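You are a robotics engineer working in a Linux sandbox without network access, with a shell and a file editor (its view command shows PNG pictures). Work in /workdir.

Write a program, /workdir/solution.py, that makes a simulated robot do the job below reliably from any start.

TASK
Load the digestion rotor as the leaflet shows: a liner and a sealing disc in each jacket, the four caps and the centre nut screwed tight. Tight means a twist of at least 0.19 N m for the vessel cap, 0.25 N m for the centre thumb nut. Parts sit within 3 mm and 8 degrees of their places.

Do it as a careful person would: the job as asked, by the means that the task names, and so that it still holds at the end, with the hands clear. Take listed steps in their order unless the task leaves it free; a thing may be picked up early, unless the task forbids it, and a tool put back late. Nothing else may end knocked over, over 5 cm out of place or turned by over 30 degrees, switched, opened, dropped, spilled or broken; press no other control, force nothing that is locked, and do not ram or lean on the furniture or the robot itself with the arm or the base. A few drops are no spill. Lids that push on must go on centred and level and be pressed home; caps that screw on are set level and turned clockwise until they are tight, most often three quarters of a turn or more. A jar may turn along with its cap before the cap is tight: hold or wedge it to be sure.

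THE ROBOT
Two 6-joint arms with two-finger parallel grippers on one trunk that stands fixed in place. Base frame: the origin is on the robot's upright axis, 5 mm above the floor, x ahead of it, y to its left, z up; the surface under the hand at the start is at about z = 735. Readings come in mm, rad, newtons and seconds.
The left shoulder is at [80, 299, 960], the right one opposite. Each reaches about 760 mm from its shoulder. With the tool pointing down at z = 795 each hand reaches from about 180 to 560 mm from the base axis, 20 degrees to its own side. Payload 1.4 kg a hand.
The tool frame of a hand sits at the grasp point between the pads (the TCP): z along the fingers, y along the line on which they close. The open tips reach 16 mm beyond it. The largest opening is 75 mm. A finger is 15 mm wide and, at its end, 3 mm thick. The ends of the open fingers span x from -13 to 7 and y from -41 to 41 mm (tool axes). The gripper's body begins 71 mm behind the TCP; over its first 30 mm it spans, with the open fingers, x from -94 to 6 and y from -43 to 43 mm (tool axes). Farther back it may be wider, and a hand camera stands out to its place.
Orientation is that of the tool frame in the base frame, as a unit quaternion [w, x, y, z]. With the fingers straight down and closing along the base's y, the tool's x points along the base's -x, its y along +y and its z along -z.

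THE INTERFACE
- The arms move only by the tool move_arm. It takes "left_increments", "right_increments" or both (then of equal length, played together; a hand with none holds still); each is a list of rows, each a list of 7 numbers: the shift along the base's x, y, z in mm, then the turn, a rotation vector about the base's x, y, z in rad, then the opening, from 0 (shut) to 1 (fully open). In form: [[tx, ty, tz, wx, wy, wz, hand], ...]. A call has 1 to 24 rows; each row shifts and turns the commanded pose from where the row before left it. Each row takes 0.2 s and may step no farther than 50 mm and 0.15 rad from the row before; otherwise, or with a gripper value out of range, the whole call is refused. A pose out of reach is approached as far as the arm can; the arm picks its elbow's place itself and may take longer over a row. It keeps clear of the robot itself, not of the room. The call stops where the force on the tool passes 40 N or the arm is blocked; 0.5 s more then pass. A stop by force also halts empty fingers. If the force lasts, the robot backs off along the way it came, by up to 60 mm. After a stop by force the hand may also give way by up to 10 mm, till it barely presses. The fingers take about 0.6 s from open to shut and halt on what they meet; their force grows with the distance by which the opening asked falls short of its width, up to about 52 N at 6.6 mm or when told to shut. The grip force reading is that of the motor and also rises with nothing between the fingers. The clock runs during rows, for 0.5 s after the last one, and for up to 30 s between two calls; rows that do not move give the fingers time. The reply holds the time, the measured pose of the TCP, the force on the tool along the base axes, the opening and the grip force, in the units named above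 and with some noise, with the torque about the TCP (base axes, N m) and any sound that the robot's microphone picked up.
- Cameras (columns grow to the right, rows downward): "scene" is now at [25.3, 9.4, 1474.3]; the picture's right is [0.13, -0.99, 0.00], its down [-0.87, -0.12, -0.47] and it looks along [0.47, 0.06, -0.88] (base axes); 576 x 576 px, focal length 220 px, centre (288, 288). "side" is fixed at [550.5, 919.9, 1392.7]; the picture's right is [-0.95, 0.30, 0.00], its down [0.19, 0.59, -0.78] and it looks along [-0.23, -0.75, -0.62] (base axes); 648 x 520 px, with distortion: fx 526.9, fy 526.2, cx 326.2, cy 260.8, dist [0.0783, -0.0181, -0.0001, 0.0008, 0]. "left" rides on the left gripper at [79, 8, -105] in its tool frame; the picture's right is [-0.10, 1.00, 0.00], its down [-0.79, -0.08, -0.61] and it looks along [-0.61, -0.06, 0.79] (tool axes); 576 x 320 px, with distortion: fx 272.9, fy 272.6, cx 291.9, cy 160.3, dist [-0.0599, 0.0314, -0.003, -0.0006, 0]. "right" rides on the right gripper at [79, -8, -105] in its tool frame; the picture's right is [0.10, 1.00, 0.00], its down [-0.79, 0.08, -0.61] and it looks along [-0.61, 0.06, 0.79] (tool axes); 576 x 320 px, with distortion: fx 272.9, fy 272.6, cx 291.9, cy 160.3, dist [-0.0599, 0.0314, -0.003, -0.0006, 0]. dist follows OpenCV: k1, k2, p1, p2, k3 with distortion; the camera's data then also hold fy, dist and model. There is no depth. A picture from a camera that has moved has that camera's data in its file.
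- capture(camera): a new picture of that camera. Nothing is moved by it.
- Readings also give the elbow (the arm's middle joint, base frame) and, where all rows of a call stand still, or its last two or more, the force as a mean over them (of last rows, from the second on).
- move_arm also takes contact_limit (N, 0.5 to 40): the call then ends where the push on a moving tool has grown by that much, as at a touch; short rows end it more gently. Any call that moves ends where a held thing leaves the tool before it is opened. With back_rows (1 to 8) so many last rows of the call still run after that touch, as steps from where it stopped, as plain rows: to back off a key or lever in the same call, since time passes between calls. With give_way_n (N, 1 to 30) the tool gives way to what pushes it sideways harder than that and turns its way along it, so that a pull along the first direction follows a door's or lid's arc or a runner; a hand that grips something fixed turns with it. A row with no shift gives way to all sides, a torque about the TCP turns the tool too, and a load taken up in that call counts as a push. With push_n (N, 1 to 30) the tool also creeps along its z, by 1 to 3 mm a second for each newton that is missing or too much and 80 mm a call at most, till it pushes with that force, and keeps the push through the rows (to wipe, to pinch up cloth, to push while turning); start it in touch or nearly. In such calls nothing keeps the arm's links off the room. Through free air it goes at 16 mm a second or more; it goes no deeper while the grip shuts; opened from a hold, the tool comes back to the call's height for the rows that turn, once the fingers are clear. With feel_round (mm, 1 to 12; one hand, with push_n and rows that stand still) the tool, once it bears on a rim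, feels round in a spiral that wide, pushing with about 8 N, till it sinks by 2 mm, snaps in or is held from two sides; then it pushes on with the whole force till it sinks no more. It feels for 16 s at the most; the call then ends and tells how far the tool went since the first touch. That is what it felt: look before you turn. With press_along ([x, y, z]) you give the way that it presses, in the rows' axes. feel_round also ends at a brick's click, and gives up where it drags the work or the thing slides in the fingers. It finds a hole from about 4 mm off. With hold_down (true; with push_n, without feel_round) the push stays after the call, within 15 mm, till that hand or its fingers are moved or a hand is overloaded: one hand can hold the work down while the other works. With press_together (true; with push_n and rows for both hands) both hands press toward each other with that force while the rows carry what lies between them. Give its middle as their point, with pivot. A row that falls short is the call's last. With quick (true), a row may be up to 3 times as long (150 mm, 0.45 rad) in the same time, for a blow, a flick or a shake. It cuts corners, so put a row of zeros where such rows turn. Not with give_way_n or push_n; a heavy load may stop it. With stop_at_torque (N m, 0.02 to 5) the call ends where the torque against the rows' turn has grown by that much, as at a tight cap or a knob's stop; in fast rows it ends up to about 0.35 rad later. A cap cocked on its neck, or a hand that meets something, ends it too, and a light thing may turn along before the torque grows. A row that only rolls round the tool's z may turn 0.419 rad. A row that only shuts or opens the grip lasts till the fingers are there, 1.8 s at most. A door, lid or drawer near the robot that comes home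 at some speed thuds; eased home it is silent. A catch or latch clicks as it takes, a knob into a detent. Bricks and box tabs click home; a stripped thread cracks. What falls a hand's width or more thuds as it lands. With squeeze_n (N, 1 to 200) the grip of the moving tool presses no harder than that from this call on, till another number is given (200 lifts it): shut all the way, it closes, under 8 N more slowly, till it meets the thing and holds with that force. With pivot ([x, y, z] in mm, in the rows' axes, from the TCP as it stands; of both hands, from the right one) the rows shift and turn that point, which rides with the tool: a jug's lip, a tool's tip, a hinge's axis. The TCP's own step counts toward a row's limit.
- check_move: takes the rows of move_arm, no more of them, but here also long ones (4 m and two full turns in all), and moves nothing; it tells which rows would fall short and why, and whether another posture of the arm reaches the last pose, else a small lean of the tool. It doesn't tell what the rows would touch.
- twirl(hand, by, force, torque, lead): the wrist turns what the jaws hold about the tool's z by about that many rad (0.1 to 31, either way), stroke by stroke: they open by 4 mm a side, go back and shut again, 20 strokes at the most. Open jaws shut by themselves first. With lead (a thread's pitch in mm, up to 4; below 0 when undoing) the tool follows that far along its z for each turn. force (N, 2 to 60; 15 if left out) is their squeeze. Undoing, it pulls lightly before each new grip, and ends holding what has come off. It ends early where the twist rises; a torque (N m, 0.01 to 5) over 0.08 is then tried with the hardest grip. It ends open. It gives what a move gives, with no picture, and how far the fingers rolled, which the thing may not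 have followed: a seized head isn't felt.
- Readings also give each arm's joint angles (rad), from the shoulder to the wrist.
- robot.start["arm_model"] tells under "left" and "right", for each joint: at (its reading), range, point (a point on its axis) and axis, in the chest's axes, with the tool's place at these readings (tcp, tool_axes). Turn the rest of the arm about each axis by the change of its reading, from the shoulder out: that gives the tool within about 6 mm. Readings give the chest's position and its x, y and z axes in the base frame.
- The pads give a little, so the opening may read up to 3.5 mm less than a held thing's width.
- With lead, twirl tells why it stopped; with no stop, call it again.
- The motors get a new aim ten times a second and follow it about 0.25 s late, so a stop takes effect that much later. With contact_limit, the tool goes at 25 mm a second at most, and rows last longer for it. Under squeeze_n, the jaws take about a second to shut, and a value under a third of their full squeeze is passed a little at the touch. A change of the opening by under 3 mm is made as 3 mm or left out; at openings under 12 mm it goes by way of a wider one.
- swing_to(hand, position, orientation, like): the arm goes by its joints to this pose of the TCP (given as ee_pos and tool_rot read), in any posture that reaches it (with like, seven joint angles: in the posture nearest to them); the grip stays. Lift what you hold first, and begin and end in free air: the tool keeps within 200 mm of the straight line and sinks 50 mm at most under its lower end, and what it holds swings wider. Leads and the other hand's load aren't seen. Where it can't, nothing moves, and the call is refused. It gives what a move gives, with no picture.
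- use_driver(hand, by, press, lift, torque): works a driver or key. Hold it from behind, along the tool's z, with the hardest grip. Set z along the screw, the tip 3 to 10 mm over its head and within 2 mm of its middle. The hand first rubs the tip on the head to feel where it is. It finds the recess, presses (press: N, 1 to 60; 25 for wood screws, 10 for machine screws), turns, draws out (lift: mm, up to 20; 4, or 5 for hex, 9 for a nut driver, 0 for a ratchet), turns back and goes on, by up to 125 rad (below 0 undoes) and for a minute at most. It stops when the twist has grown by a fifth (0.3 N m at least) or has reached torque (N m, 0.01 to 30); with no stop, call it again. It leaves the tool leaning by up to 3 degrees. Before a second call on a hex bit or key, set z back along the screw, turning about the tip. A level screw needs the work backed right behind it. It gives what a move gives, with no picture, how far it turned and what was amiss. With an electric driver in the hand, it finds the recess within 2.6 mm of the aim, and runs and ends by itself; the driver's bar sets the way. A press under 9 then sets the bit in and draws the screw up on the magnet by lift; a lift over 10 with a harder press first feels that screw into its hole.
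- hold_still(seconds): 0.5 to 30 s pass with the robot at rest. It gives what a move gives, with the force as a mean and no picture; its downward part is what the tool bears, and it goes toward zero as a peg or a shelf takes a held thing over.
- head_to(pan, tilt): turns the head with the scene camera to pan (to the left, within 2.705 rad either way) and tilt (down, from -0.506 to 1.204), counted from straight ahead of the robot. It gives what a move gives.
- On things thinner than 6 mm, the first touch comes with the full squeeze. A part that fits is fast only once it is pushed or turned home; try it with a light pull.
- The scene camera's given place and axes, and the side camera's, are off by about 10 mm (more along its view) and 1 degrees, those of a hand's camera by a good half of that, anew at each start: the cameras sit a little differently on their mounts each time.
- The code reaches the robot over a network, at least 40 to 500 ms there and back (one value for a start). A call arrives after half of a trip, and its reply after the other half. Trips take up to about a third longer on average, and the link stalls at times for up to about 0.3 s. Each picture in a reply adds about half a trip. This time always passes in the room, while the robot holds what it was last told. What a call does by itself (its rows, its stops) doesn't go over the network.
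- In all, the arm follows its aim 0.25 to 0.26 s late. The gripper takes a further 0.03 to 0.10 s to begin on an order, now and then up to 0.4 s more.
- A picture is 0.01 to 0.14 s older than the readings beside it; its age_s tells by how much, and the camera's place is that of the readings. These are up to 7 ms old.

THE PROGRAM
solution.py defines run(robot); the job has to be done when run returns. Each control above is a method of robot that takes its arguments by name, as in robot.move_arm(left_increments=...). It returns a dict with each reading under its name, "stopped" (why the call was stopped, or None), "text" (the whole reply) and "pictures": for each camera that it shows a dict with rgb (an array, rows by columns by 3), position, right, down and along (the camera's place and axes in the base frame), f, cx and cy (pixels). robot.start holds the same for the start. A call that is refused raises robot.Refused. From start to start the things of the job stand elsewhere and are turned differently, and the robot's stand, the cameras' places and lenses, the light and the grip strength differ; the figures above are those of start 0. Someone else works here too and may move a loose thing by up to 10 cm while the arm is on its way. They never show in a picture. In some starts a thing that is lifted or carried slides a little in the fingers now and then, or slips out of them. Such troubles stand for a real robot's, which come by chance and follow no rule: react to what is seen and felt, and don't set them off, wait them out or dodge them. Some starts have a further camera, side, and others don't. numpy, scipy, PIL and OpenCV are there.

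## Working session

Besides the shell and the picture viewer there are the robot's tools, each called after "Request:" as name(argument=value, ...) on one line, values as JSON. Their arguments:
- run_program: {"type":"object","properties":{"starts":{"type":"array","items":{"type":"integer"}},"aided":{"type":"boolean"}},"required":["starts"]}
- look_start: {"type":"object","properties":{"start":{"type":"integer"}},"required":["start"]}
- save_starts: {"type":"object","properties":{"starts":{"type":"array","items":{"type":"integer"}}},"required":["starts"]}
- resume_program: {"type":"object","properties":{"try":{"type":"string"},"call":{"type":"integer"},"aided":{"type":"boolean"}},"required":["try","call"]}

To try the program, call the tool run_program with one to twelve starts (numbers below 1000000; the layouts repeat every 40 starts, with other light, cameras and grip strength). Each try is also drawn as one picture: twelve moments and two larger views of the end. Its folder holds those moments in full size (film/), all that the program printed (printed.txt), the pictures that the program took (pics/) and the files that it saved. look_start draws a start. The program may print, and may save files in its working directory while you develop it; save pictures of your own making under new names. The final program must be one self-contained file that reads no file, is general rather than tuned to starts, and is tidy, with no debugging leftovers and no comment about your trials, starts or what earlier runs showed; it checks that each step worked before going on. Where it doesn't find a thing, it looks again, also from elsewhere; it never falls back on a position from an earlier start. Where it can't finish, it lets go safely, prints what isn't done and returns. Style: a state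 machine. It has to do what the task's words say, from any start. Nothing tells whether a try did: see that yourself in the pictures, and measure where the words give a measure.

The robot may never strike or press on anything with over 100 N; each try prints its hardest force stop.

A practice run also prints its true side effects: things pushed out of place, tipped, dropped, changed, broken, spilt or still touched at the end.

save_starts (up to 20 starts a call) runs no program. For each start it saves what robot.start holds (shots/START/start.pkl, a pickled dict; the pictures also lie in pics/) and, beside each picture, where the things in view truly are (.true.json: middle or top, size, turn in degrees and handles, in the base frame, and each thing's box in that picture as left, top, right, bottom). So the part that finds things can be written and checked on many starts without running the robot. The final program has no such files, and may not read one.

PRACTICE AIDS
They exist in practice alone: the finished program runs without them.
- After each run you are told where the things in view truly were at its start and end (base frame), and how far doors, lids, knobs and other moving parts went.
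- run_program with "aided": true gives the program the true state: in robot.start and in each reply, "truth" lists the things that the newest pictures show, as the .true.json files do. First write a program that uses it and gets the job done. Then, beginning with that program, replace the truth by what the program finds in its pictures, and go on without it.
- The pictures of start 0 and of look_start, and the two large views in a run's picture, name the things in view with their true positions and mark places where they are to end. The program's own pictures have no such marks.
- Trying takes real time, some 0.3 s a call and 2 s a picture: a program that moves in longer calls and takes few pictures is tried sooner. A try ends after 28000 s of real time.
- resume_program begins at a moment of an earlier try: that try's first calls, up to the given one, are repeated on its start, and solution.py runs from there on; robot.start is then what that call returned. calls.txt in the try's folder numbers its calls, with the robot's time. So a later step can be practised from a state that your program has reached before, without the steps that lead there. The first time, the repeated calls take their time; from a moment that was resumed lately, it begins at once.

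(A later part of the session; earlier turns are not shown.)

Request:
run_program(starts=[37,38,39,146,44,45,46,47,48,50,51,52], aided=true)

```text
start 37: the program ran to its end; ended at 2034 s after 918 calls; force stops 0; side effects: none; picture: runs/036_start37/film.png
truly, at the start (base frame, mm): pressure jacket middle [314.0, 115.0, 785.0], turned -109.0 degrees; sample liner middle [567.0, 393.0, 781.0], turned 113.0 degrees; sealing disc middle [253.0, -192.0, 754.0], turned -106.0 degrees; pressure jacket middle [288.0, 21.0, 785.0], turned 59.0 degrees; sample liner middle [363.0, 206.0, 781.0], turned -142.0 degrees; sealing disc middle [238.0, 201.0, 754.0], turned 177.0 degrees; pressure jacket middle [241.0, 104.0, 785.0], turned -161.0 degrees; sample liner middle [602.0, 256.0, 781.0], turned -83.0 degrees; sealing disc middle [276.0, -116.0, 754.0], turned -68.0 degrees; pressure jacket middle [363.0, 272.0, 785.0], turned -120.0 degrees; sample liner middle [288.0, 259.0, 781.0], turned -148.0 degrees; sealing disc middle [197.0, -190.0, 754.0], turned 63.0 degrees; rotor shield middle [403.0, -249.0, 757.0], turned 3.0 degrees; vessel cap middle [393.0, -388.0, 764.0], turned 0.0 degrees; vessel cap middle [261.0, -504.0, 764.0], turned -59.0 degrees; vessel cap middle [560.0, -223.0, 764.0], turned 91.0 degrees
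truly, at the end (base frame, mm): pressure jacket middle [383.0, -85.0, 801.0], turned -156.0 degrees; sample liner middle [392.0, -8.0, 815.0], turned 59.0 degrees; sealing disc middle [461.0, -93.0, 851.0], turned -84.0 degrees; pressure jacket middle [461.0, -93.0, 801.0], turned -36.0 degrees; sample liner middle [383.0, -85.0, 815.0], turned -166.0 degrees; sealing disc middle [383.0, -86.0, 851.0], turned 143.0 degrees; pressure jacket middle [469.0, -16.0, 801.0], turned -157.0 degrees; sample liner middle [470.0, -15.0, 815.0], turned 4.0 degrees; sealing disc middle [392.0, -7.0, 851.0], turned -48.0 degrees; pressure jacket middle [392.0, -8.0, 801.0], turned -156.0 degrees; sample liner middle [460.0, -93.0, 815.0], turned -119.0 degrees; sealing disc middle [470.0, -15.0, 851.0], turned 109.0 degrees; rotor shield middle [403.0, -249.0, 757.0], turned 3.0 degrees; vessel cap middle [383.0, -85.0, 858.0], turned 52.0 degrees; vessel cap middle [392.0, -8.0, 858.0], turned 91.0 degrees; vessel cap middle [461.0, -93.0, 858.0], turned 76.0 degrees
t2034 w2058 n918 [4, 4, 4, 4, 0, 0] 4 survey1 search7 choose30 inspec4 approa23 grasp23 carry18 align16 insert16 releas16 check16 recove4 set_do3 screw4

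start 38: the program ran to its end; ended at 2518 s after 1326 calls; force stops 0; side effects: none; picture: runs/036_start38/film.png
truly, at the start (base frame, mm): pressure jacket middle [611.0, 620.0, 777.0], turned -35.0 degrees; sample liner middle [646.0, 418.0, 773.0], turned 8.0 degrees; sealing disc middle [637.0, 519.0, 746.0], turned -151.0 degrees; pressure jacket middle [413.0, 396.0, 777.0], turned 1.0 degrees; sample liner middle [354.0, 370.0, 773.0], turned -151.0 degrees; sealing disc middle [344.0, 468.0, 746.0], turned -176.0 degrees; pressure jacket middle [403.0, 464.0, 777.0], turned 101.0 degrees; sample liner middle [379.0, 733.0, 773.0], turned -61.0 degrees; sealing disc middle [366.0, 285.0, 746.0], turned 74.0 degrees; pressure jacket middle [331.0, 632.0, 777.0], turned 84.0 degrees; sample liner middle [404.0, 573.0, 773.0], turned 146.0 degrees; sealing disc middle [384.0, 0.0, 746.0], turned 57.0 degrees; rotor shield middle [560.0, 5.0, 749.0], turned -94.0 degrees; vessel cap middle [605.0, -149.0, 756.0], turned 100.0 degrees; vessel cap middle [402.0, -116.0, 756.0], turned 49.0 degrees; vessel cap middle [737.0, -186.0, 756.0], turned -161.0 degrees
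truly, at the end (base frame, mm): pressure jacket middle [496.0, 212.0, 793.0], turned -139.0 degrees; sample liner middle [482.0, 289.0, 807.0], turned -73.0 degrees; sealing disc middle [652.0, 515.0, 750.0], turned -102.0 degrees; pressure jacket middle [482.0, 289.0, 793.0], turned 101.0 degrees; sample liner middle [558.0, 303.0, 807.0], turned 88.0 degrees; sealing disc middle [421.0, 506.0, 746.0], turned 48.0 degrees; pressure jacket middle [573.0, 227.0, 793.0], turned 41.0 degrees; sample liner middle [497.0, 212.0, 807.0], turned -37.0 degrees; sealing disc middle [392.0, 286.0, 746.0], turned 81.0 degrees; pressure jacket middle [558.0, 303.0, 793.0], turned 101.0 degrees; sample liner middle [573.0, 227.0, 807.0], turned 37.0 degrees; sealing disc middle [573.0, 227.0, 843.0], turned 87.0 degrees; rotor shield middle [560.0, 5.0, 749.0], turned -94.0 degrees; vessel cap middle [605.0, -149.0, 756.0], turned 100.0 degrees; vessel cap middle [402.0, -116.0, 756.0], turned 49.0 degrees; vessel cap middle [737.0, -186.0, 756.0], turned -161.0 degrees
t2518 w2836 n1326 [4, 4, 1, 0, 0, 0] 0 survey1 search31 choose115 inspec7 approa83 grasp55 carry18 recove10 align9 insert9 releas9 check10 set_do36 drag1

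start 39: the program ran to its end; ended at 2441 s after 1211 calls; force stops 0; side effects: none; picture: runs/036_start39/film.png
truly, at the start (base frame, mm): pressure jacket middle [469.0, 231.0, 770.0], turned -119.0 degrees; sample liner middle [480.0, 137.0, 766.0], turned 77.0 degrees; sealing disc middle [452.0, 41.0, 739.0], turned -2.0 degrees; pressure jacket middle [633.0, 9.0, 770.0], turned 159.0 degrees; sample liner middle [399.0, 235.0, 766.0], turned 35.0 degrees; sealing disc middle [285.0, 212.0, 739.0], turned -33.0 degrees; pressure jacket middle [343.0, 121.0, 770.0], turned -93.0 degrees; sample liner middle [513.0, 332.0, 766.0], turned -100.0 degrees; sealing disc middle [612.0, -51.0, 739.0], turned -167.0 degrees; pressure jacket middle [632.0, 95.0, 770.0], turned -171.0 degrees; sample liner middle [624.0, -133.0, 766.0], turned 171.0 degrees; sealing disc middle [291.0, -9.0, 739.0], turned 34.0 degrees; rotor shield middle [503.0, -362.0, 742.0], turned -1.0 degrees; vessel cap middle [358.0, -251.0, 749.0], turned -154.0 degrees; vessel cap middle [491.0, -501.0, 749.0], turned 2.0 degrees; vessel cap middle [313.0, -334.0, 749.0], turned 27.0 degrees
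truly, at the end (base frame, mm): pressure jacket middle [422.0, -75.0, 786.0], turned -162.0 degrees; sample liner middle [408.0, -151.0, 800.0], turned 54.0 degrees; sealing disc middle [498.0, -89.0, 836.0], turned -24.0 degrees; pressure jacket middle [499.0, -90.0, 786.0], turned 79.0 degrees; sample liner middle [421.0, -75.0, 800.0], turned -8.0 degrees; sealing disc middle [333.0, 3.0, 739.0], turned -137.0 degrees; pressure jacket middle [407.0, -151.0, 786.0], turned -100.0 degrees; sample liner middle [498.0, -89.0, 800.0], turned 148.0 degrees; sealing disc middle [422.0, -75.0, 845.0], turned 26.0 degrees; pressure jacket middle [483.0, -167.0, 786.0], turned 139.0 degrees; sample liner middle [484.0, -167.0, 800.0], turned 177.0 degrees; sealing disc middle [407.0, -152.0, 836.0], turned 5.0 degrees; rotor shield middle [503.0, -362.0, 742.0], turned -1.0 degrees; vessel cap middle [358.0, -251.0, 749.0], turned -154.0 degrees; vessel cap middle [491.0, -501.0, 749.0], turned 2.0 degrees; vessel cap middle [313.0, -334.0, 749.0], turned 27.0 degrees
t2441 w2755 n1211 [4, 4, 3, 0, 0, 0] 0 survey1 search16 choose70 inspec5 approa38 grasp30 carry19 align13 insert11 releas11 check11 set_do12 recove7 drag16 finish1 report1

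start 146: the program ran to its end; ended at 2400 s after 1054 calls; force stops 0; side effects: mw jacket on the floor; picture: runs/036_start146/film.png
truly, at the start (base frame, mm): pressure jacket middle [273.0, 366.0, 770.0], turned -81.0 degrees; sample liner middle [292.0, 445.0, 766.0], turned 47.0 degrees; sealing disc middle [360.0, 387.0, 739.0], turned -3.0 degrees; pressure jacket middle [579.0, 539.0, 770.0], turned -113.0 degrees; sample liner middle [615.0, 254.0, 766.0], turned -20.0 degrees; sealing disc middle [306.0, 280.0, 739.0], turned 99.0 degrees; pressure jacket middle [397.0, 325.0, 770.0], turned -13.0 degrees; sample liner middle [490.0, 236.0, 766.0], turned 100.0 degrees; sealing disc middle [628.0, 112.0, 739.0], turned -24.0 degrees; pressure jacket middle [615.0, 401.0, 770.0], turned 128.0 degrees; sample liner middle [264.0, 219.0, 766.0], turned 118.0 degrees; sealing disc middle [350.0, 209.0, 739.0], turned 100.0 degrees; rotor shield middle [482.0, -97.0, 742.0], turned -93.0 degrees; vessel cap middle [330.0, -1.0, 749.0], turned -107.0 degrees; vessel cap middle [300.0, -127.0, 749.0], turned 170.0 degrees; vessel cap middle [686.0, -18.0, 749.0], turned 67.0 degrees
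truly, at the end (base frame, mm): pressure jacket middle [-158.0, 746.0, 9.0], turned 151.0 degrees; sample liner middle [292.0, 445.0, 766.0], turned 47.0 degrees; sealing disc middle [360.0, 387.0, 739.0], turned -3.0 degrees; pressure jacket middle [439.0, 57.0, 786.0], turned -89.0 degrees; sample liner middle [408.0, 301.0, 766.0], turned -12.0 degrees; sealing disc middle [306.0, 280.0, 739.0], turned 99.0 degrees; pressure jacket middle [439.0, 135.0, 786.0], turned -30.0 degrees; sample liner middle [490.0, 236.0, 766.0], turned 100.0 degrees; sealing disc middle [628.0, 112.0, 739.0], turned -24.0 degrees; pressure jacket middle [517.0, 57.0, 786.0], turned 90.0 degrees; sample liner middle [264.0, 219.0, 766.0], turned 118.0 degrees; sealing disc middle [350.0, 209.0, 739.0], turned 100.0 degrees; rotor shield middle [482.0, -97.0, 742.0], turned -93.0 degrees; vessel cap middle [330.0, -1.0, 749.0], turned -107.0 degrees; vessel cap middle [300.0, -127.0, 749.0], turned 170.0 degrees; vessel cap middle [686.0, -18.0, 749.0], turned 67.0 degrees
t2400 w2168 n1054 [3, 0, 0, 0, 0, 0] 0 survey1 search11 choose26 inspec4 approa15 grasp11 carry5 align3 insert3 releas3 check3 recove3 set_do5 finish1 report1

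start 44: the program ran to its end; ended at 2854 s after 1216 calls; force stops 0; side effects: none; picture: runs/036_start44/film.png
truly, at the start (base frame, mm): pressure jacket middle [303.0, 433.0, 784.0], turned 6.0 degrees; sample liner middle [522.0, 442.0, 780.0], turned -99.0 degrees; sealing disc middle [458.0, 168.0, 753.0], turned -117.0 degrees; pressure jacket middle [417.0, 413.0, 784.0], turned 76.0 degrees; sample liner middle [342.0, 265.0, 780.0], turned -74.0 degrees; sealing disc middle [399.0, 226.0, 753.0], turned 78.0 degrees; pressure jacket middle [273.0, 238.0, 784.0], turned -72.0 degrees; sample liner middle [299.0, 333.0, 780.0], turned -150.0 degrees; sealing disc middle [385.0, -189.0, 753.0], turned 31.0 degrees; pressure jacket middle [619.0, 225.0, 784.0], turned -70.0 degrees; sample liner middle [609.0, 63.0, 780.0], turned -89.0 degrees; sealing disc middle [267.0, -294.0, 753.0], turned -2.0 degrees; rotor shield middle [513.0, -255.0, 756.0], turned -173.0 degrees; vessel cap middle [539.0, -409.0, 763.0], turned -165.0 degrees; vessel cap middle [300.0, -162.0, 763.0], turned -166.0 degrees; vessel cap middle [428.0, -457.0, 763.0], turned -91.0 degrees
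truly, at the end (base frame, mm): pressure jacket middle [405.0, -32.0, 800.0], turned -157.0 degrees; sample liner middle [522.0, 442.0, 780.0], turned -99.0 degrees; sealing disc middle [458.0, 168.0, 753.0], turned -117.0 degrees; pressure jacket middle [415.0, 46.0, 800.0], turned 23.0 degrees; sample liner middle [342.0, 265.0, 780.0], turned -74.0 degrees; sealing disc middle [399.0, 226.0, 753.0], turned 78.0 degrees; pressure jacket middle [492.0, 35.0, 800.0], turned -39.0 degrees; sample liner middle [299.0, 333.0, 780.0], turned -150.0 degrees; sealing disc middle [385.0, -189.0, 753.0], turned 31.0 degrees; pressure jacket middle [171.0, -73.0, 763.0], turned -79.0 degrees; sample liner middle [609.0, 63.0, 780.0], turned -89.0 degrees; sealing disc middle [267.0, -294.0, 753.0], turned -2.0 degrees; rotor shield middle [513.0, -255.0, 756.0], turned -173.0 degrees; vessel cap middle [539.0, -409.0, 763.0], turned -165.0 degrees; vessel cap middle [300.0, -162.0, 763.0], turned -166.0 degrees; vessel cap middle [428.0, -457.0, 763.0], turned -91.0 degrees
t2854 w2390 n1216 [3, 0, 0, 0, 0, 0] 0 survey1 search10 choose19 inspec3 approa9 grasp5 carry3 align3 insert3 releas3 check3 set_do1 recove1 finish1 report1

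start 45: the program ran to its end; ended at 2935 s after 1405 calls; force stops 0; side effects: none; picture: runs/036_start45/film.png
truly, at the start (base frame, mm): pressure jacket middle [292.0, 35.0, 786.0], turned 139.0 degrees; sample liner middle [206.0, 245.0, 782.0], turned -140.0 degrees; sealing disc middle [258.0, -149.0, 755.0], turned -46.0 degrees; pressure jacket middle [379.0, 322.0, 786.0], turned 56.0 degrees; sample liner middle [337.0, 389.0, 782.0], turned 25.0 degrees; sealing disc middle [556.0, 119.0, 755.0], turned 21.0 degrees; pressure jacket middle [407.0, 506.0, 786.0], turned 121.0 degrees; sample liner middle [538.0, 268.0, 782.0], turned -74.0 degrees; sealing disc middle [350.0, -201.0, 755.0], turned -87.0 degrees; pressure jacket middle [517.0, 460.0, 786.0], turned -152.0 degrees; sample liner middle [307.0, 281.0, 782.0], turned 19.0 degrees; sealing disc middle [286.0, 136.0, 755.0], turned 47.0 degrees; rotor shield middle [488.0, -180.0, 758.0], turned 28.0 degrees; vessel cap middle [322.0, -273.0, 765.0], turned 95.0 degrees; vessel cap middle [495.0, -382.0, 765.0], turned 81.0 degrees; vessel cap middle [654.0, -9.0, 765.0], turned 155.0 degrees
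truly, at the end (base frame, mm): pressure jacket middle [485.0, 3.0, 802.0], turned -19.0 degrees; sample liner middle [407.0, -8.0, 816.0], turned 53.0 degrees; sealing disc middle [395.0, 68.0, 852.0], turned -8.0 degrees; pressure jacket middle [407.0, -8.0, 802.0], turned -21.0 degrees; sample liner middle [472.0, 81.0, 816.0], turned 71.0 degrees; sealing disc middle [809.0, 20.0, 755.0], turned 116.0 degrees; pressure jacket middle [395.0, 68.0, 802.0], turned 39.0 degrees; sample liner middle [395.0, 68.0, 816.0], turned -111.0 degrees; sealing disc middle [394.0, -154.0, 755.0], turned 7.0 degrees; pressure jacket middle [472.0, 80.0, 802.0], turned 98.0 degrees; sample liner middle [485.0, 3.0, 816.0], turned -55.0 degrees; sealing disc middle [278.0, 140.0, 755.0], turned 47.0 degrees; rotor shield middle [488.0, -180.0, 758.0], turned 28.0 degrees; vessel cap middle [322.0, -273.0, 765.0], turned 95.0 degrees; vessel cap middle [495.0, -382.0, 765.0], turned 81.0 degrees; vessel cap middle [654.0, -9.0, 765.0], turned 155.0 degrees
t2935 w2595 n1405 [4, 4, 1, 0, 0, 0] 0 survey1 search12 choose39 inspec6 approa27 grasp26 carry16 align9 insert9 releas9 check9 recove11 set_do7

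start 46: the program ran to its end; ended at 2074 s after 1023 calls; force stops 0; side effects: none; picture: runs/036_start46/film.png
truly, at the start (base frame, mm): pressure jacket middle [318.0, 331.0, 773.0], turned -42.0 degrees; sample liner middle [459.0, 244.0, 769.0], turned -148.0 degrees; sealing disc middle [323.0, 172.0, 742.0], turned -5.0 degrees; pressure jacket middle [415.0, 316.0, 773.0], turned 105.0 degrees; sample liner middle [312.0, 417.0, 769.0], turned 177.0 degrees; sealing disc middle [311.0, -37.0, 742.0], turned -32.0 degrees; pressure jacket middle [605.0, 125.0, 773.0], turned 139.0 degrees; sample liner middle [617.0, 209.0, 769.0], turned 118.0 degrees; sealing disc middle [304.0, 269.0, 742.0], turned 101.0 degrees; pressure jacket middle [491.0, 328.0, 773.0], turned -24.0 degrees; sample liner middle [242.0, 152.0, 769.0], turned -177.0 degrees; sealing disc middle [284.0, 27.0, 742.0], turned 62.0 degrees; rotor shield middle [535.0, -362.0, 745.0], turned 85.0 degrees; vessel cap middle [367.0, -312.0, 752.0], turned 35.0 degrees; vessel cap middle [357.0, -560.0, 752.0], turned 83.0 degrees; vessel cap middle [627.0, -88.0, 752.0], turned -63.0 degrees
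truly, at the end (base frame, mm): pressure jacket middle [471.0, -91.0, 789.0], turned 143.0 degrees; sample liner middle [394.0, -81.0, 803.0], turned 135.0 degrees; sealing disc middle [302.0, 78.0, 742.0], turned -102.0 degrees; pressure jacket middle [403.0, -4.0, 789.0], turned 23.0 degrees; sample liner middle [403.0, -3.0, 803.0], turned 105.0 degrees; sealing disc middle [471.0, -91.0, 839.0], turned -25.0 degrees; pressure jacket middle [481.0, -13.0, 789.0], turned 83.0 degrees; sample liner middle [471.0, -91.0, 803.0], turned 59.0 degrees; sealing disc middle [394.0, -81.0, 839.0], turned 105.0 degrees; pressure jacket middle [393.0, -81.0, 789.0], turned 22.0 degrees; sample liner middle [481.0, -13.0, 803.0], turned 67.0 degrees; sealing disc middle [403.0, -3.0, 839.0], turned 93.0 degrees; rotor shield middle [535.0, -362.0, 745.0], turned 85.0 degrees; vessel cap middle [367.0, -312.0, 752.0], turned 35.0 degrees; vessel cap middle [357.0, -560.0, 752.0], turned 83.0 degrees; vessel cap middle [627.0, -88.0, 752.0], turned -63.0 degrees
t2074 w2246 n1023 [4, 4, 3, 0, 0, 0] 0 survey1 search30 choose79 inspec5 approa41 grasp27 carry18 recove7 align13 insert11 releas11 check11 set_do9 drag8 finish1 report1

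start 47: the program ran to its end; ended at 3000 s after 1301 calls; force stops 0; side effects: mw liner is still touched; picture: runs/036_start47/film.png
truly, at the start (base frame, mm): pressure jacket middle [576.0, 156.0, 785.0], turned 18.0 degrees; sample liner middle [318.0, 425.0, 781.0], turned -161.0 degrees; sealing disc middle [243.0, 116.0, 754.0], turned -165.0 degrees; pressure jacket middle [272.0, -12.0, 785.0], turned 31.0 degrees; sample liner middle [555.0, 356.0, 781.0], turned -145.0 degrees; sealing disc middle [293.0, 338.0, 754.0], turned 131.0 degrees; pressure jacket middle [408.0, 449.0, 785.0], turned 116.0 degrees; sample liner middle [553.0, 12.0, 781.0], turned -41.0 degrees; sealing disc middle [230.0, -174.0, 754.0], turned 5.0 degrees; pressure jacket middle [227.0, 255.0, 785.0], turned -122.0 degrees; sample liner middle [408.0, 149.0, 781.0], turned -108.0 degrees; sealing disc middle [312.0, 119.0, 754.0], turned -145.0 degrees; rotor shield middle [359.0, -287.0, 757.0], turned 105.0 degrees; vessel cap middle [451.0, -459.0, 764.0], turned -66.0 degrees; vessel cap middle [351.0, -509.0, 764.0], turned 14.0 degrees; vessel cap middle [616.0, -76.0, 764.0], turned 117.0 degrees
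truly, at the end (base frame, mm): pressure jacket middle [461.0, -38.0, 801.0], turned 34.0 degrees; sample liner middle [379.0, 36.0, 883.0], turned 128.0 degrees; sealing disc middle [243.0, 116.0, 754.0], turned -165.0 degrees; pressure jacket middle [384.0, -42.0, 801.0], turned -27.0 degrees; sample liner middle [555.0, 356.0, 781.0], turned -145.0 degrees; sealing disc middle [293.0, 338.0, 754.0], turned 131.0 degrees; pressure jacket middle [379.0, 36.0, 801.0], turned 33.0 degrees; sample liner middle [553.0, 12.0, 781.0], turned -41.0 degrees; sealing disc middle [230.0, -174.0, 754.0], turned 5.0 degrees; pressure jacket middle [457.0, 40.0, 801.0], turned -147.0 degrees; sample liner middle [385.0, -42.0, 815.0], turned -123.0 degrees; sealing disc middle [312.0, 119.0, 754.0], turned -145.0 degrees; rotor shield middle [359.0, -287.0, 757.0], turned 105.0 degrees; vessel cap middle [451.0, -459.0, 764.0], turned -66.0 degrees; vessel cap middle [351.0, -509.0, 764.0], turned 14.0 degrees; vessel cap middle [616.0, -76.0, 764.0], turned 117.0 degrees
t3000 w2880 n1301 [4, 1, 0, 0, 0, 0] 0 survey1 search12 choose27 inspec8 approa16 grasp11 carry8 recove3 align6 insert6 releas5 check5 set_do2

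start 48: the program ran to its end; ended at 2005 s after 1302 calls; force stops 0; side effects: none; picture: runs/036_start48/film.png
truly, at the start (base frame, mm): pressure jacket middle [347.0, 135.0, 779.0], turned -33.0 degrees; sample liner middle [652.0, 400.0, 775.0], turned -144.0 degrees; sealing disc middle [461.0, 112.0, 748.0], turned -130.0 degrees; pressure jacket middle [559.0, 176.0, 779.0], turned -6.0 degrees; sample liner middle [471.0, 354.0, 775.0], turned 22.0 degrees; sealing disc middle [370.0, -38.0, 748.0], turned 49.0 degrees; pressure jacket middle [543.0, 415.0, 779.0], turned 155.0 degrees; sample liner middle [493.0, 209.0, 775.0], turned -97.0 degrees; sealing disc middle [718.0, -20.0, 748.0], turned -170.0 degrees; pressure jacket middle [534.0, 341.0, 779.0], turned 173.0 degrees; sample liner middle [558.0, 94.0, 775.0], turned -169.0 degrees; sealing disc middle [370.0, 226.0, 748.0], turned 177.0 degrees; rotor shield middle [744.0, -241.0, 751.0], turned 21.0 degrees; vessel cap middle [560.0, -341.0, 758.0], turned -49.0 degrees; vessel cap middle [541.0, -552.0, 758.0], turned -128.0 degrees; vessel cap middle [396.0, -335.0, 758.0], turned 160.0 degrees
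truly, at the end (base frame, mm): pressure jacket middle [580.0, -96.0, 795.0], turned 88.0 degrees; sample liner middle [652.0, 400.0, 775.0], turned -144.0 degrees; sealing disc middle [461.0, 112.0, 748.0], turned -130.0 degrees; pressure jacket middle [502.0, -92.0, 795.0], turned 26.0 degrees; sample liner middle [471.0, 354.0, 775.0], turned 22.0 degrees; sealing disc middle [370.0, -38.0, 748.0], turned 49.0 degrees; pressure jacket middle [360.0, 67.0, 758.0], turned -134.0 degrees; sample liner middle [493.0, 209.0, 775.0], turned -97.0 degrees; sealing disc middle [705.0, -36.0, 748.0], turned -169.0 degrees; pressure jacket middle [506.0, -14.0, 795.0], turned 86.0 degrees; sample liner middle [558.0, 94.0, 775.0], turned -169.0 degrees; sealing disc middle [370.0, 226.0, 748.0], turned 177.0 degrees; rotor shield middle [744.0, -241.0, 751.0], turned 21.0 degrees; vessel cap middle [560.0, -341.0, 758.0], turned -49.0 degrees; vessel cap middle [541.0, -552.0, 758.0], turned -128.0 degrees; vessel cap middle [396.0, -335.0, 758.0], turned 160.0 degrees
t2004 w2463 n1302 [3, 0, 0, 0, 0, 0] 0 survey1 search5 choose91 drag6 inspec5 approa80 grasp79 carry5 recove2 align3 insert3 releas3 check3 set_do74

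start 50: the program ran to its end; ended at 2218 s after 925 calls; force stops 0; side effects: none; picture: runs/036_start50/film.png
truly, at the start (base frame, mm): pressure jacket middle [581.0, 488.0, 777.0], turned 159.0 degrees; sample liner middle [633.0, 301.0, 773.0], turned -140.0 degrees; sealing disc middle [235.0, -53.0, 746.0], turned -88.0 degrees; pressure jacket middle [501.0, 395.0, 777.0], turned 123.0 degrees; sample liner middle [620.0, 180.0, 773.0], turned -157.0 degrees; sealing disc middle [256.0, 20.0, 746.0], turned 94.0 degrees; pressure jacket middle [303.0, 396.0, 777.0], turned 122.0 degrees; sample liner middle [430.0, 289.0, 773.0], turned 62.0 degrees; sealing disc middle [263.0, 123.0, 746.0], turned 170.0 degrees; pressure jacket middle [559.0, 48.0, 777.0], turned 65.0 degrees; sample liner middle [442.0, 462.0, 773.0], turned -33.0 degrees; sealing disc middle [218.0, -157.0, 746.0], turned 139.0 degrees; rotor shield middle [364.0, -150.0, 749.0], turned -2.0 degrees; vessel cap middle [239.0, -365.0, 756.0], turned 5.0 degrees; vessel cap middle [505.0, -356.0, 756.0], turned -146.0 degrees; vessel cap middle [569.0, -88.0, 756.0], turned -66.0 degrees
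truly, at the end (base frame, mm): pressure jacket middle [472.0, 74.0, 793.0], turned 135.0 degrees; sample liner middle [472.0, 75.0, 807.0], turned 175.0 degrees; sealing disc middle [377.0, 16.0, 843.0], turned 73.0 degrees; pressure jacket middle [396.0, 93.0, 793.0], turned 77.0 degrees; sample liner middle [378.0, 16.0, 807.0], turned -136.0 degrees; sealing disc middle [454.0, -2.0, 843.0], turned 131.0 degrees; pressure jacket middle [454.0, -2.0, 793.0], turned 77.0 degrees; sample liner middle [396.0, 93.0, 807.0], turned 10.0 degrees; sealing disc middle [470.0, 74.0, 852.0], turned 145.0 degrees; pressure jacket middle [378.0, 16.0, 793.0], turned 137.0 degrees; sample liner middle [454.0, -2.0, 807.0], turned -128.0 degrees; sealing disc middle [396.0, 93.0, 843.0], turned 140.0 degrees; rotor shield middle [364.0, -150.0, 749.0], turned -2.0 degrees; vessel cap middle [454.0, -2.0, 850.0], turned 81.0 degrees; vessel cap middle [396.0, 93.0, 850.0], turned 139.0 degrees; vessel cap middle [472.0, 74.0, 850.0], turned -43.0 degrees
t2217 w2584 n925 [4, 4, 4, 4, 0, 0] 4 survey1 search19 choose74 inspec4 approa44 grasp33 carry21 align18 insert17 releas16 check16 recove6 set_do4 drag11 screw4

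start 51: the program ran to its end; ended at 2501 s after 1115 calls; force stops 0; side effects: none; picture: runs/036_start51/film.png
truly, at the start (base frame, mm): pressure jacket middle [365.0, 91.0, 787.0], turned -17.0 degrees; sample liner middle [470.0, 210.0, 783.0], turned -67.0 degrees; sealing disc middle [468.0, 146.0, 756.0], turned 36.0 degrees; pressure jacket middle [568.0, 306.0, 787.0], turned 162.0 degrees; sample liner middle [730.0, 55.0, 783.0], turned -112.0 degrees; sealing disc middle [752.0, 197.0, 756.0], turned -103.0 degrees; pressure jacket middle [544.0, 118.0, 787.0], turned 151.0 degrees; sample liner middle [577.0, 403.0, 783.0], turned 6.0 degrees; sealing disc middle [336.0, -169.0, 756.0], turned -173.0 degrees; pressure jacket middle [473.0, 367.0, 787.0], turned 96.0 degrees; sample liner middle [541.0, 235.0, 783.0], turned -9.0 degrees; sealing disc middle [478.0, 280.0, 756.0], turned 24.0 degrees; rotor shield middle [497.0, -234.0, 759.0], turned -111.0 degrees; vessel cap middle [655.0, -285.0, 766.0], turned 48.0 degrees; vessel cap middle [541.0, -523.0, 766.0], turned -177.0 degrees; vessel cap middle [740.0, -210.0, 766.0], turned -18.0 degrees
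truly, at the end (base frame, mm): pressure jacket middle [542.0, 23.0, 803.0], turned -40.0 degrees; sample liner middle [99.0, 154.0, 61.0], turned -118.0 degrees; sealing disc middle [468.0, 146.0, 756.0], turned 36.0 degrees; pressure jacket middle [606.0, -68.0, 803.0], turned 80.0 degrees; sample liner middle [700.0, 93.0, 763.0], turned -31.0 degrees; sealing disc middle [752.0, 197.0, 756.0], turned -103.0 degrees; pressure jacket middle [619.0, 9.0, 803.0], turned 140.0 degrees; sample liner middle [542.0, 23.0, 817.0], turned -56.0 degrees; sealing disc middle [336.0, -169.0, 756.0], turned -173.0 degrees; pressure jacket middle [529.0, -54.0, 803.0], turned 82.0 degrees; sample liner middle [529.0, -55.0, 817.0], turned -42.0 degrees; sealing disc middle [478.0, 280.0, 756.0], turned 24.0 degrees; rotor shield middle [497.0, -234.0, 759.0], turned -111.0 degrees; vessel cap middle [655.0, -285.0, 766.0], turned 48.0 degrees; vessel cap middle [541.0, -523.0, 766.0], turned -177.0 degrees; vessel cap middle [740.0, -210.0, 766.0], turned -18.0 degrees
t2501 w3099 n1115 [4, 2, 0, 0, 0, 0] 0 survey1 search16 choose62 inspec5 approa30 grasp19 carry10 align6 insert6 releas6 check6 recove14 set_do9 drag16 finish1 report1

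start 52: the program ran to its end; ended at 804 s after 544 calls; force stops 0; side effects: none; picture: runs/036_start52/film.png
truly, at the start (base frame, mm): pressure jacket middle [350.0, 49.0, 773.0], turned 173.0 degrees; sample liner middle [435.0, 294.0, 769.0], turned -144.0 degrees; sealing disc middle [325.0, 135.0, 742.0], turned 45.0 degrees; pressure jacket middle [337.0, 241.0, 773.0], turned 8.0 degrees; sample liner middle [431.0, 397.0, 769.0], turned 44.0 degrees; sealing disc middle [242.0, 183.0, 742.0], turned 33.0 degrees; pressure jacket middle [304.0, 410.0, 773.0], turned 148.0 degrees; sample liner middle [240.0, 305.0, 769.0], turned 106.0 degrees; sealing disc middle [294.0, -32.0, 742.0], turned 7.0 degrees; pressure jacket middle [435.0, 602.0, 773.0], turned 43.0 degrees; sample liner middle [592.0, 287.0, 769.0], turned 41.0 degrees; sealing disc middle [267.0, 44.0, 742.0], turned 29.0 degrees; rotor shield middle [550.0, -103.0, 745.0], turned -81.0 degrees; vessel cap middle [402.0, -165.0, 752.0], turned 73.0 degrees; vessel cap middle [474.0, -426.0, 752.0], turned -23.0 degrees; vessel cap middle [592.0, -230.0, 752.0], turned 5.0 degrees
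truly, at the end (base frame, mm): pressure jacket middle [514.0, 137.0, 789.0], turned -141.0 degrees; sample liner middle [525.0, 60.0, 803.0], turned -169.0 degrees; sealing disc middle [448.0, 47.0, 839.0], turned 32.0 degrees; pressure jacket middle [526.0, 60.0, 789.0], turned -21.0 degrees; sample liner middle [436.0, 125.0, 803.0], turned -2.0 degrees; sealing disc middle [513.0, 137.0, 839.0], turned 112.0 degrees; pressure jacket middle [448.0, 47.0, 789.0], turned 39.0 degrees; sample liner middle [448.0, 47.0, 803.0], turned 1.0 degrees; sealing disc middle [436.0, 125.0, 839.0], turned 43.0 degrees; pressure jacket middle [436.0, 125.0, 789.0], turned -21.0 degrees; sample liner middle [514.0, 137.0, 803.0], turned 76.0 degrees; sealing disc middle [525.0, 60.0, 839.0], turned 64.0 degrees; rotor shield middle [550.0, -103.0, 745.0], turned -81.0 degrees; vessel cap middle [436.0, 125.0, 846.0], turned 103.0 degrees; vessel cap middle [526.0, 60.0, 846.0], turned -124.0 degrees; vessel cap middle [448.0, 47.0, 846.0], turned 42.0 degrees
t804 w950 n544 [4, 4, 4, 4, 0, 0] 4 survey1 search7 choose33 inspec5 approa26 grasp25 carry21 align16 insert16 releas16 check16 recove6 set_do3 screw4
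```

```bash
cd /workdir && cat dev/sm.py dev/lg.sh; python dev/sm.py '036*' | cut -c1-1500
```

```text
import sys,re,glob
for f in sorted(glob.glob('/workdir/runs/%s/out.txt'%sys.argv[1])):
    out=[]; last=None
    for l in open(f):
        w=l.split()
        if l.startswith('=='):
            s=w[4]; k=w[6] if len(w)>6 and w[5] in('sealing','centre') else w[5] if len(w)>5 else ''
            if s=='approach': out.append(' %s%s:'%(k[0].upper(),w[1][1:]))
            else: out.append({'grasp':'g','carry':'c','align':'a','insert':'i','release':'r','screw':'S','choose':'','check':'','survey':'','report':'','inspect':'','set_down':'[down]','search':' SEARCH'+w[1][1:],'recover':'[REC%s]'%w[1][1:]}.get(s,' '+s))
        elif l.startswith('turned'): last=w
        elif l.startswith(('A move','Not done','Traceback')): out.append(' <%s>'%l.strip()[:90].replace('A move did not go through: ',''))
        elif w[:1]==['FLIPPED']: out.append('(FLIP)')
        elif w[:1]==['FINDHELD']: out.append('(H%s)'%w[1][0])
        elif w[:1]==['SEATED']:
            if last: out.append('(%s)'%last[1]); last=None
            if w[2]!='True' or abs(float(w[5]))>1.7 or float(w[7])>4: out.append('(%s z%s l%s)'%(w[2][0],w[5],w[7]))
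    s=''.join(out)
    if len(sys.argv)<3: s=re.sub(r' ([A-Z])\d+:gcair(?= )',r' \1',s)
    s=re.sub(r'stopped in row (\d+) \(\w+ hand\): the held thing left the tool[^>]*',r'DROP\1',s)
    print(f.split('/')[-2],s)
#!/bin/bash
# lg.sh run from to [grep -v pattern]
awk -v a=$2 -v b=$3 '{ if (match($0,/#[0-9]+/)) n=substr($0,RSTART+1,RLENGTH-1)+0; if (n>=a && n<=b) print }' /workdir/runs/$1/out.txt | grep -Ev "${4:-^$}" | tr -s ' ' | sed -e 's/\[ /[/g; s/ cpu[0-9.]*//; s/ bench [0-9.]*//' | cut -c1-${W:-190}
036_start146  SEARCH14 J J50:gc <TESTDROP the held thing jacket>[REC58] SEARCH61 J J231:gc <TESTDROP the held thing jacket>[REC238] SEARCH241 L383:g[down] J397:g[down] J415:g <DROP6>[REC421] SEARCH424 J550:(FLIP) J554:g[down] J568:g[down] J581:g[down] J SEARCH626 J639: SEARCH642 SEARCH768 J777: SEARCH781 SEARCH900 SEARCH907 J915: SEARCH918 finish <Not done: 1 x jacket not in place, 4 x liner not in place, 4 x sealing disc not in place, >
036_start37  SEARCH13 J J J J L L178:g <TESTDROP the held thing liner>[REC184] SEARCH187 L L SEARCH423 SEARCH439 L638:g[down] L655:g[down] L668:g[down] L D703:gc <TESTDROP the held thing sealing disc>[REC711] SEARCH714 D D D D C810:gcairS C829:g <TESTDROP the held thing cap>[REC836] SEARCH839 C842:gcairS C868:gc <TESTDROP the held thing cap>[REC876] SEARCH879 C882:gcairS C900:gcairS
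036_start38  SEARCH14 J19:gc <TESTDROP the held thing jacket>[REC26] SEARCH29 J J66:gc <TESTDROP the held thing jacket>[REC74] SEARCH77 J86:gc <TESTDROP the held thing jacket>[REC95] SEARCH98 J111:g[down] J J163:g[down] J177:g[down] J190:g[down] J203:g[down] J217:g[down] J232:g[down] J246:g[down] J J289:g[down] J304:(FLIP) SEARCH307 J310:g[down] SEARCH326 J330:(FLIP) J333: SEARCH336 J343: SEARCH346 J351:g[down] SEARCH367 J370:(FLIP) J373:(FLIP) J378:g[down] J394:g[down] J407:(FLIP) J410: J413:g[down] J427:g[down] J442:g[down] J455:g[down] J468:g[down] J482:g[down] J495:g[down] J510:(FLIP) J513:(FLIP) J516:(FLIP) J519:(FLIP) J523:(FLIP) J527:(FLIP) drag J549:(FLIP) J553:(FLIP) J557:g[down] J573:gcair(T z-2.0 l1.2) L600:gc <TESTDROP the held thing liner>[REC610] SEARCH613 L620:gc <TESTDROP the held thing liner>[REC627] SEARCH630 L635:gc <TESTDROP the held thing liner>[REC643] SEARCH646 L653:g[down] SEARCH669 L L712:g[down] L L749:g[down] SEARCH762 L765:g <TESTDROP the held thing liner>[REC772] SEARCH775 L780:g[down] L793:g[down] L806:g[down] L820:g[down] L835:g[down] L848:g[down] L862:g[down] L875:g[down] L888:g[down] L902:g[down] SEARCH916 L L945:g[down] SEARCH960 L963:g[down] L D D1022:gc <TESTDROP the held thing sealing disc>[REC1029](F z47.9 l0.4) SEARCH1033 D1038:gc <TESTDROP the held thing sealing disc>[REC1046] SEARCH1049 D1054: SEARCH1057 D1062: SEARCH1065 D1070:gc <TESTDROP the held thing sealing disc>[REC1078] SEARCH1081 D1084: SEARCH1087 D1094: SEARCH1097 D1104: SEAR
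036_start39  SEARCH13 J J J76:g[down] J J120:g[down] J139:gc <TESTDROP the held thing jacket>[REC148] SEARCH151 J161:g[down] J176:g[down] J L224:gc <TESTDROP the held thing liner>[REC231] SEARCH234 L L259:gc <TESTDROP the held thing liner>[REC269] SEARCH272 L L297:gc <TESTDROP the held thing liner>[REC305] SEARCH308 L313:g[down] SEARCH328 L D351:g[down] L365:g[down] L381:g[down] L398:g[down] L D D457:g <TESTDROP the held thing sealing disc>[REC465] SEARCH468 D D502:gc <TESTDROP the held thing sealing disc>[REC509] SEARCH512 D519:gc <TESTDROP the held thing sealing disc>[REC529] SEARCH532 D537:(FLIP) D540:(FLIP) drag drag drag drag drag drag drag drag drag drag drag drag drag drag drag drag SEARCH818 D823: SEARCH826 D946:gca(HF)[down] SEARCH966 D1084:(FLIP) SEARCH1088 D1099:g[down] D1115:(FLIP) SEARCH1118 D D1163:gca(HF)[down] D1186: SEARCH1189 D1197:(FLIP) SEARCH1200 D1206:(FLIP) finish <Not done: 1 x sealing disc not in place, 4 x cap not in place, 1 x shield not in place, 1 >
036_start44  SEARCH14 J J J J100:g[down] J115:g <TESTDROP the held thing jacket>[REC122] SEARCH125 SEARCH368 J375: SEARCH379 SEARCH540 J553: SEARCH557 SEARCH774 J787: SEARCH790 SEARCH963 J976: SEARCH980 finish <Not done: 1 x jacket not in place, 4 x liner not in place, 4 x sealing disc not in place, >
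036_start45  SEARCH15 J J50:gc <DROP5>[REC57] SEARCH60 J220:gc <TESTDROP the held thing jacket>[REC227] SEARCH230 J J SEARCH441 J449:g[down] J465:g[down] J482:gc <TESTDROP the held thing jacket>[REC490] SEARCH493 J499: <a row fell short>[REC500] J503:g[down] J519:g[down] J L L587:g <DROP6>[REC593] SEARCH596 L601:g <TESTDROP the held thing liner>[REC608] SEARCH611 L L638:g[down] L656:gc <TESTDROP the held thing liner>[REC665] SEARCH668 L674:g[down] L L724:g[down] L D764:gc <TESTDROP the held thing sealing disc>[REC771] SEARCH774 D922:g <TESTDROP the held thing sealing disc>[REC928] SEARCH931 D D1099:gc <TESTDROP the held thing sealing disc>[REC1107] SEARCH1110 D1245:gc <TESTDROP the held thing sealing disc>[REC1253] SEARCH1256
036_start46  SEARCH14 J19:gc <TESTDROP the held thing jacket>[REC27] SEARCH30 J J J87:g <TESTDROP the held thing jacket>[REC96] SEARCH99 J J132:g[down] J147:g[down] SEARCH161 J L185:gc <TESTDROP the held thing liner>[REC192] SEARCH195 L L224:g <TESTDROP the held thing liner>[REC230] SEARCH233 L238:gc <TESTDROP the held thing liner>[REC245] SEARCH248 L303:g[down] L L346:g[down] L359:g[down] L SEARCH398 L406:g[down] L419:g[down] L D453:gc <TESTDROP the held thing sealing disc>[REC462] SEARCH465 D468:gc <TESTDROP the held thing sealing disc>[REC477] SEARCH480 D D510:(FLIP) D D drag drag drag drag drag drag drag drag SEARCH694 D701:gca(HF)[down] D719: SEARCH724 D730: SEARCH733 D739: SEARCH744 D749: SEARCH754 D760: SEARCH766 D772:(FLIP) SEARCH777 SEARCH784 D787:gca(HF)[down] SEARCH808 SEARCH933 SEARCH939 D943: SEARCH947 SEARCH954 D958: SEARCH961 D966: SEARCH971 SEARCH978 D982: SEARCH986 D992: SEARCH997 SEARCH1004 D1008: SEARCH1011 D1016:(FLIP) finish <Not done: 1 x sealing disc not in place, 4 x cap not in place, 1 x shield not in place, 1 >
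036_start47  SEARCH14 J19:gc <TESTDROP the held thing jacket>[REC28] SEARCH31 J78: SEARCH81 J101:gc <TESTDROP the held thing jacket>[REC108] SEARCH111 SEARCH255 J J418:g <TESTDROP the held thing jacket>[REC424] SEARCH427 J SEARCH576 J711: SEARCH715 J851: SEARCH857 SEARCH1005 J1017:(FLIP) J1021:g[down] J J1068: SEARCH1071 SEARCH1215 J1222:g[down] J L L1281:gcai
036_start48  SEARCH14 drag drag drag drag drag drag J101:gc <TESTDROP the held thing jacket>[REC109] SEARCH112 SEARCH118 J SEARCH158 J164:gc <TESTDROP the held thing jacket>[REC172] SEARCH175 J J220:(FLIP) J223:g[down] J J267:g[down] J285:g[down] J299:g[down] J313:g[down] J327:g[down] J342:g[down] J356:g[down] J370:g[down] J385:g[down] J399:g[down] J413:g[down] J427:g[down] J440:g[down] J455:g[down] J469:g[down] J483:g[down] J497:g[down] J511:g[down] J525:g[down] J539:g[down] J554:g[down] J568:g[down] J582:g[down] J596:g[down] J611:g[down] J625:g[down] J639:g[down] J654:g[down] J669:g[down] J683:g[down] J696:g[down] J709:g[down] J723:g[down] J739:g[down] J753:g[down] J767:g[down] J782:g[down] J796:g[down] J810:g[down] J824:g[down] J838:g[down] J852:g[down] J866:g[down] J880:g[down] J894:g[down] J909:g[down] J924:g[down] J938:g[down] J952:g[down] J966:g[down] J980:g[down] J994:g[down] J1008:g[down] J1023:g[down] J1038:g[down] J1052:g[down] J1065:g[down] J1079:g[down] J1092:g[down] J1105:g[down] J1119:g[down] J1133:g[down] J1148:g[down] J1162:g[down] J1176:g[down] J1189:g[down] J1204:g[down] J1219:g[down] J1233:g[down] J1247:g[down] J1261:g[down] J1275:g[down] J1289:g[down]
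036_start50  SEARCH14 J J J SEARCH111 J L139:g <TESTDROP the held thing liner>[REC147] SEARCH150 L L174:gc <TESTDROP the held thing liner>[REC182] SEARCH185 L L214:g[down] L L256:g L263:g L269:g drag L285:g drag L302:g drag L319:g L325:g L331:g[down] L D D398: SEARCH401 D405:gc <TESTDROP the held thing sealing disc>[REC414] SEARCH417 D422: SEARCH425 D430:gc <TESTDROP the held thing sealing disc>[REC440] SEARCH443 D456:gcacaiair SEARCH487 D493: SEARCH496 D D524: SEARCH527 D532: SEARCH535 D540: SEARCH545 D551:(FLIP) drag drag SEARCH593 drag drag drag SEARCH655 drag drag drag SEARCH717 D723:(FLIP) SEARCH726 D C759:gcairS C786:gcairS C805:gc <TESTDROP the held thing cap>[REC814] SEARCH817 C822:(FLIP) C825:gcairS C854:g[down] C870:(FLIP) C875:(FLIP) C880:g[down] C896:g <DROP5>[REC902] SEARCH905 C908:gcairS
036_start51  SEARCH14 J J53:gc <TESTDROP the held thing jacket>[REC61] SEARCH64 J J107:gc <TESTDROP the held thing jacket>[REC118] SEARCH121 J148:g[down] SEARCH165 J168:g[down] SEARCH183 J186:g[down] J J234:g[down] J254:g[down] SEARCH270 J273:gc <DROP1>[REC280] SEARCH283 J288:g[down] J301:g[down] J L L L391:g[down] L406:gc <TESTDROP the held thing liner>[REC416] SEARCH419 L473:g[down] <TESTDROP the held thing liner>[REC482] SEARCH485 L592: SEARCH597 SEARCH713 drag drag drag drag drag drag SEARCH842 drag drag SEARCH865 L913: SEARCH920 drag drag drag drag drag drag drag drag SEARCH1010 L1024: <a row fell short>[REC1025] L1028: <a row fell short>[REC1029] L1032: <a row fell short>[REC1033] L1036: <a row fell short>[REC1037] L1040: <a row fell short>[REC1041] L1044: <a row fell short>[REC1045] L1048: <a row fell short>[REC1049] L1052: <a row fell short>[REC1053] L1056: <a row fell short>[REC1057] SEARCH1060 finish <Not done: 2 x liner not in place, 4 x sealing disc not in place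, 4 x cap not in place, 1 x>
036_start52  SEARCH14 J J J J99:g <TESTDROP the held thing jacket>[REC105] SEARCH108 J L L L L211:gc <TESTDROP the held thing liner>[REC219] SEARCH222 L229:g[down] L D D305:gc <TESTDROP the held thing sealing disc>[REC315] SEARCH318 D D D360:gc <TESTDROP the held thing sealing disc>[REC367] SEARCH370 D C390:gcair(T z0.9 l4.5)S C409:gc <TESTDROP the held thing cap>[REC419] SEARCH422 C425:gcairS C446:gc <TESTDROP the held thing cap>[REC453] SEARCH456 C461:(FLIP) C464:gcairS C488:g[down] C505:g[down] C520:gcairS
```

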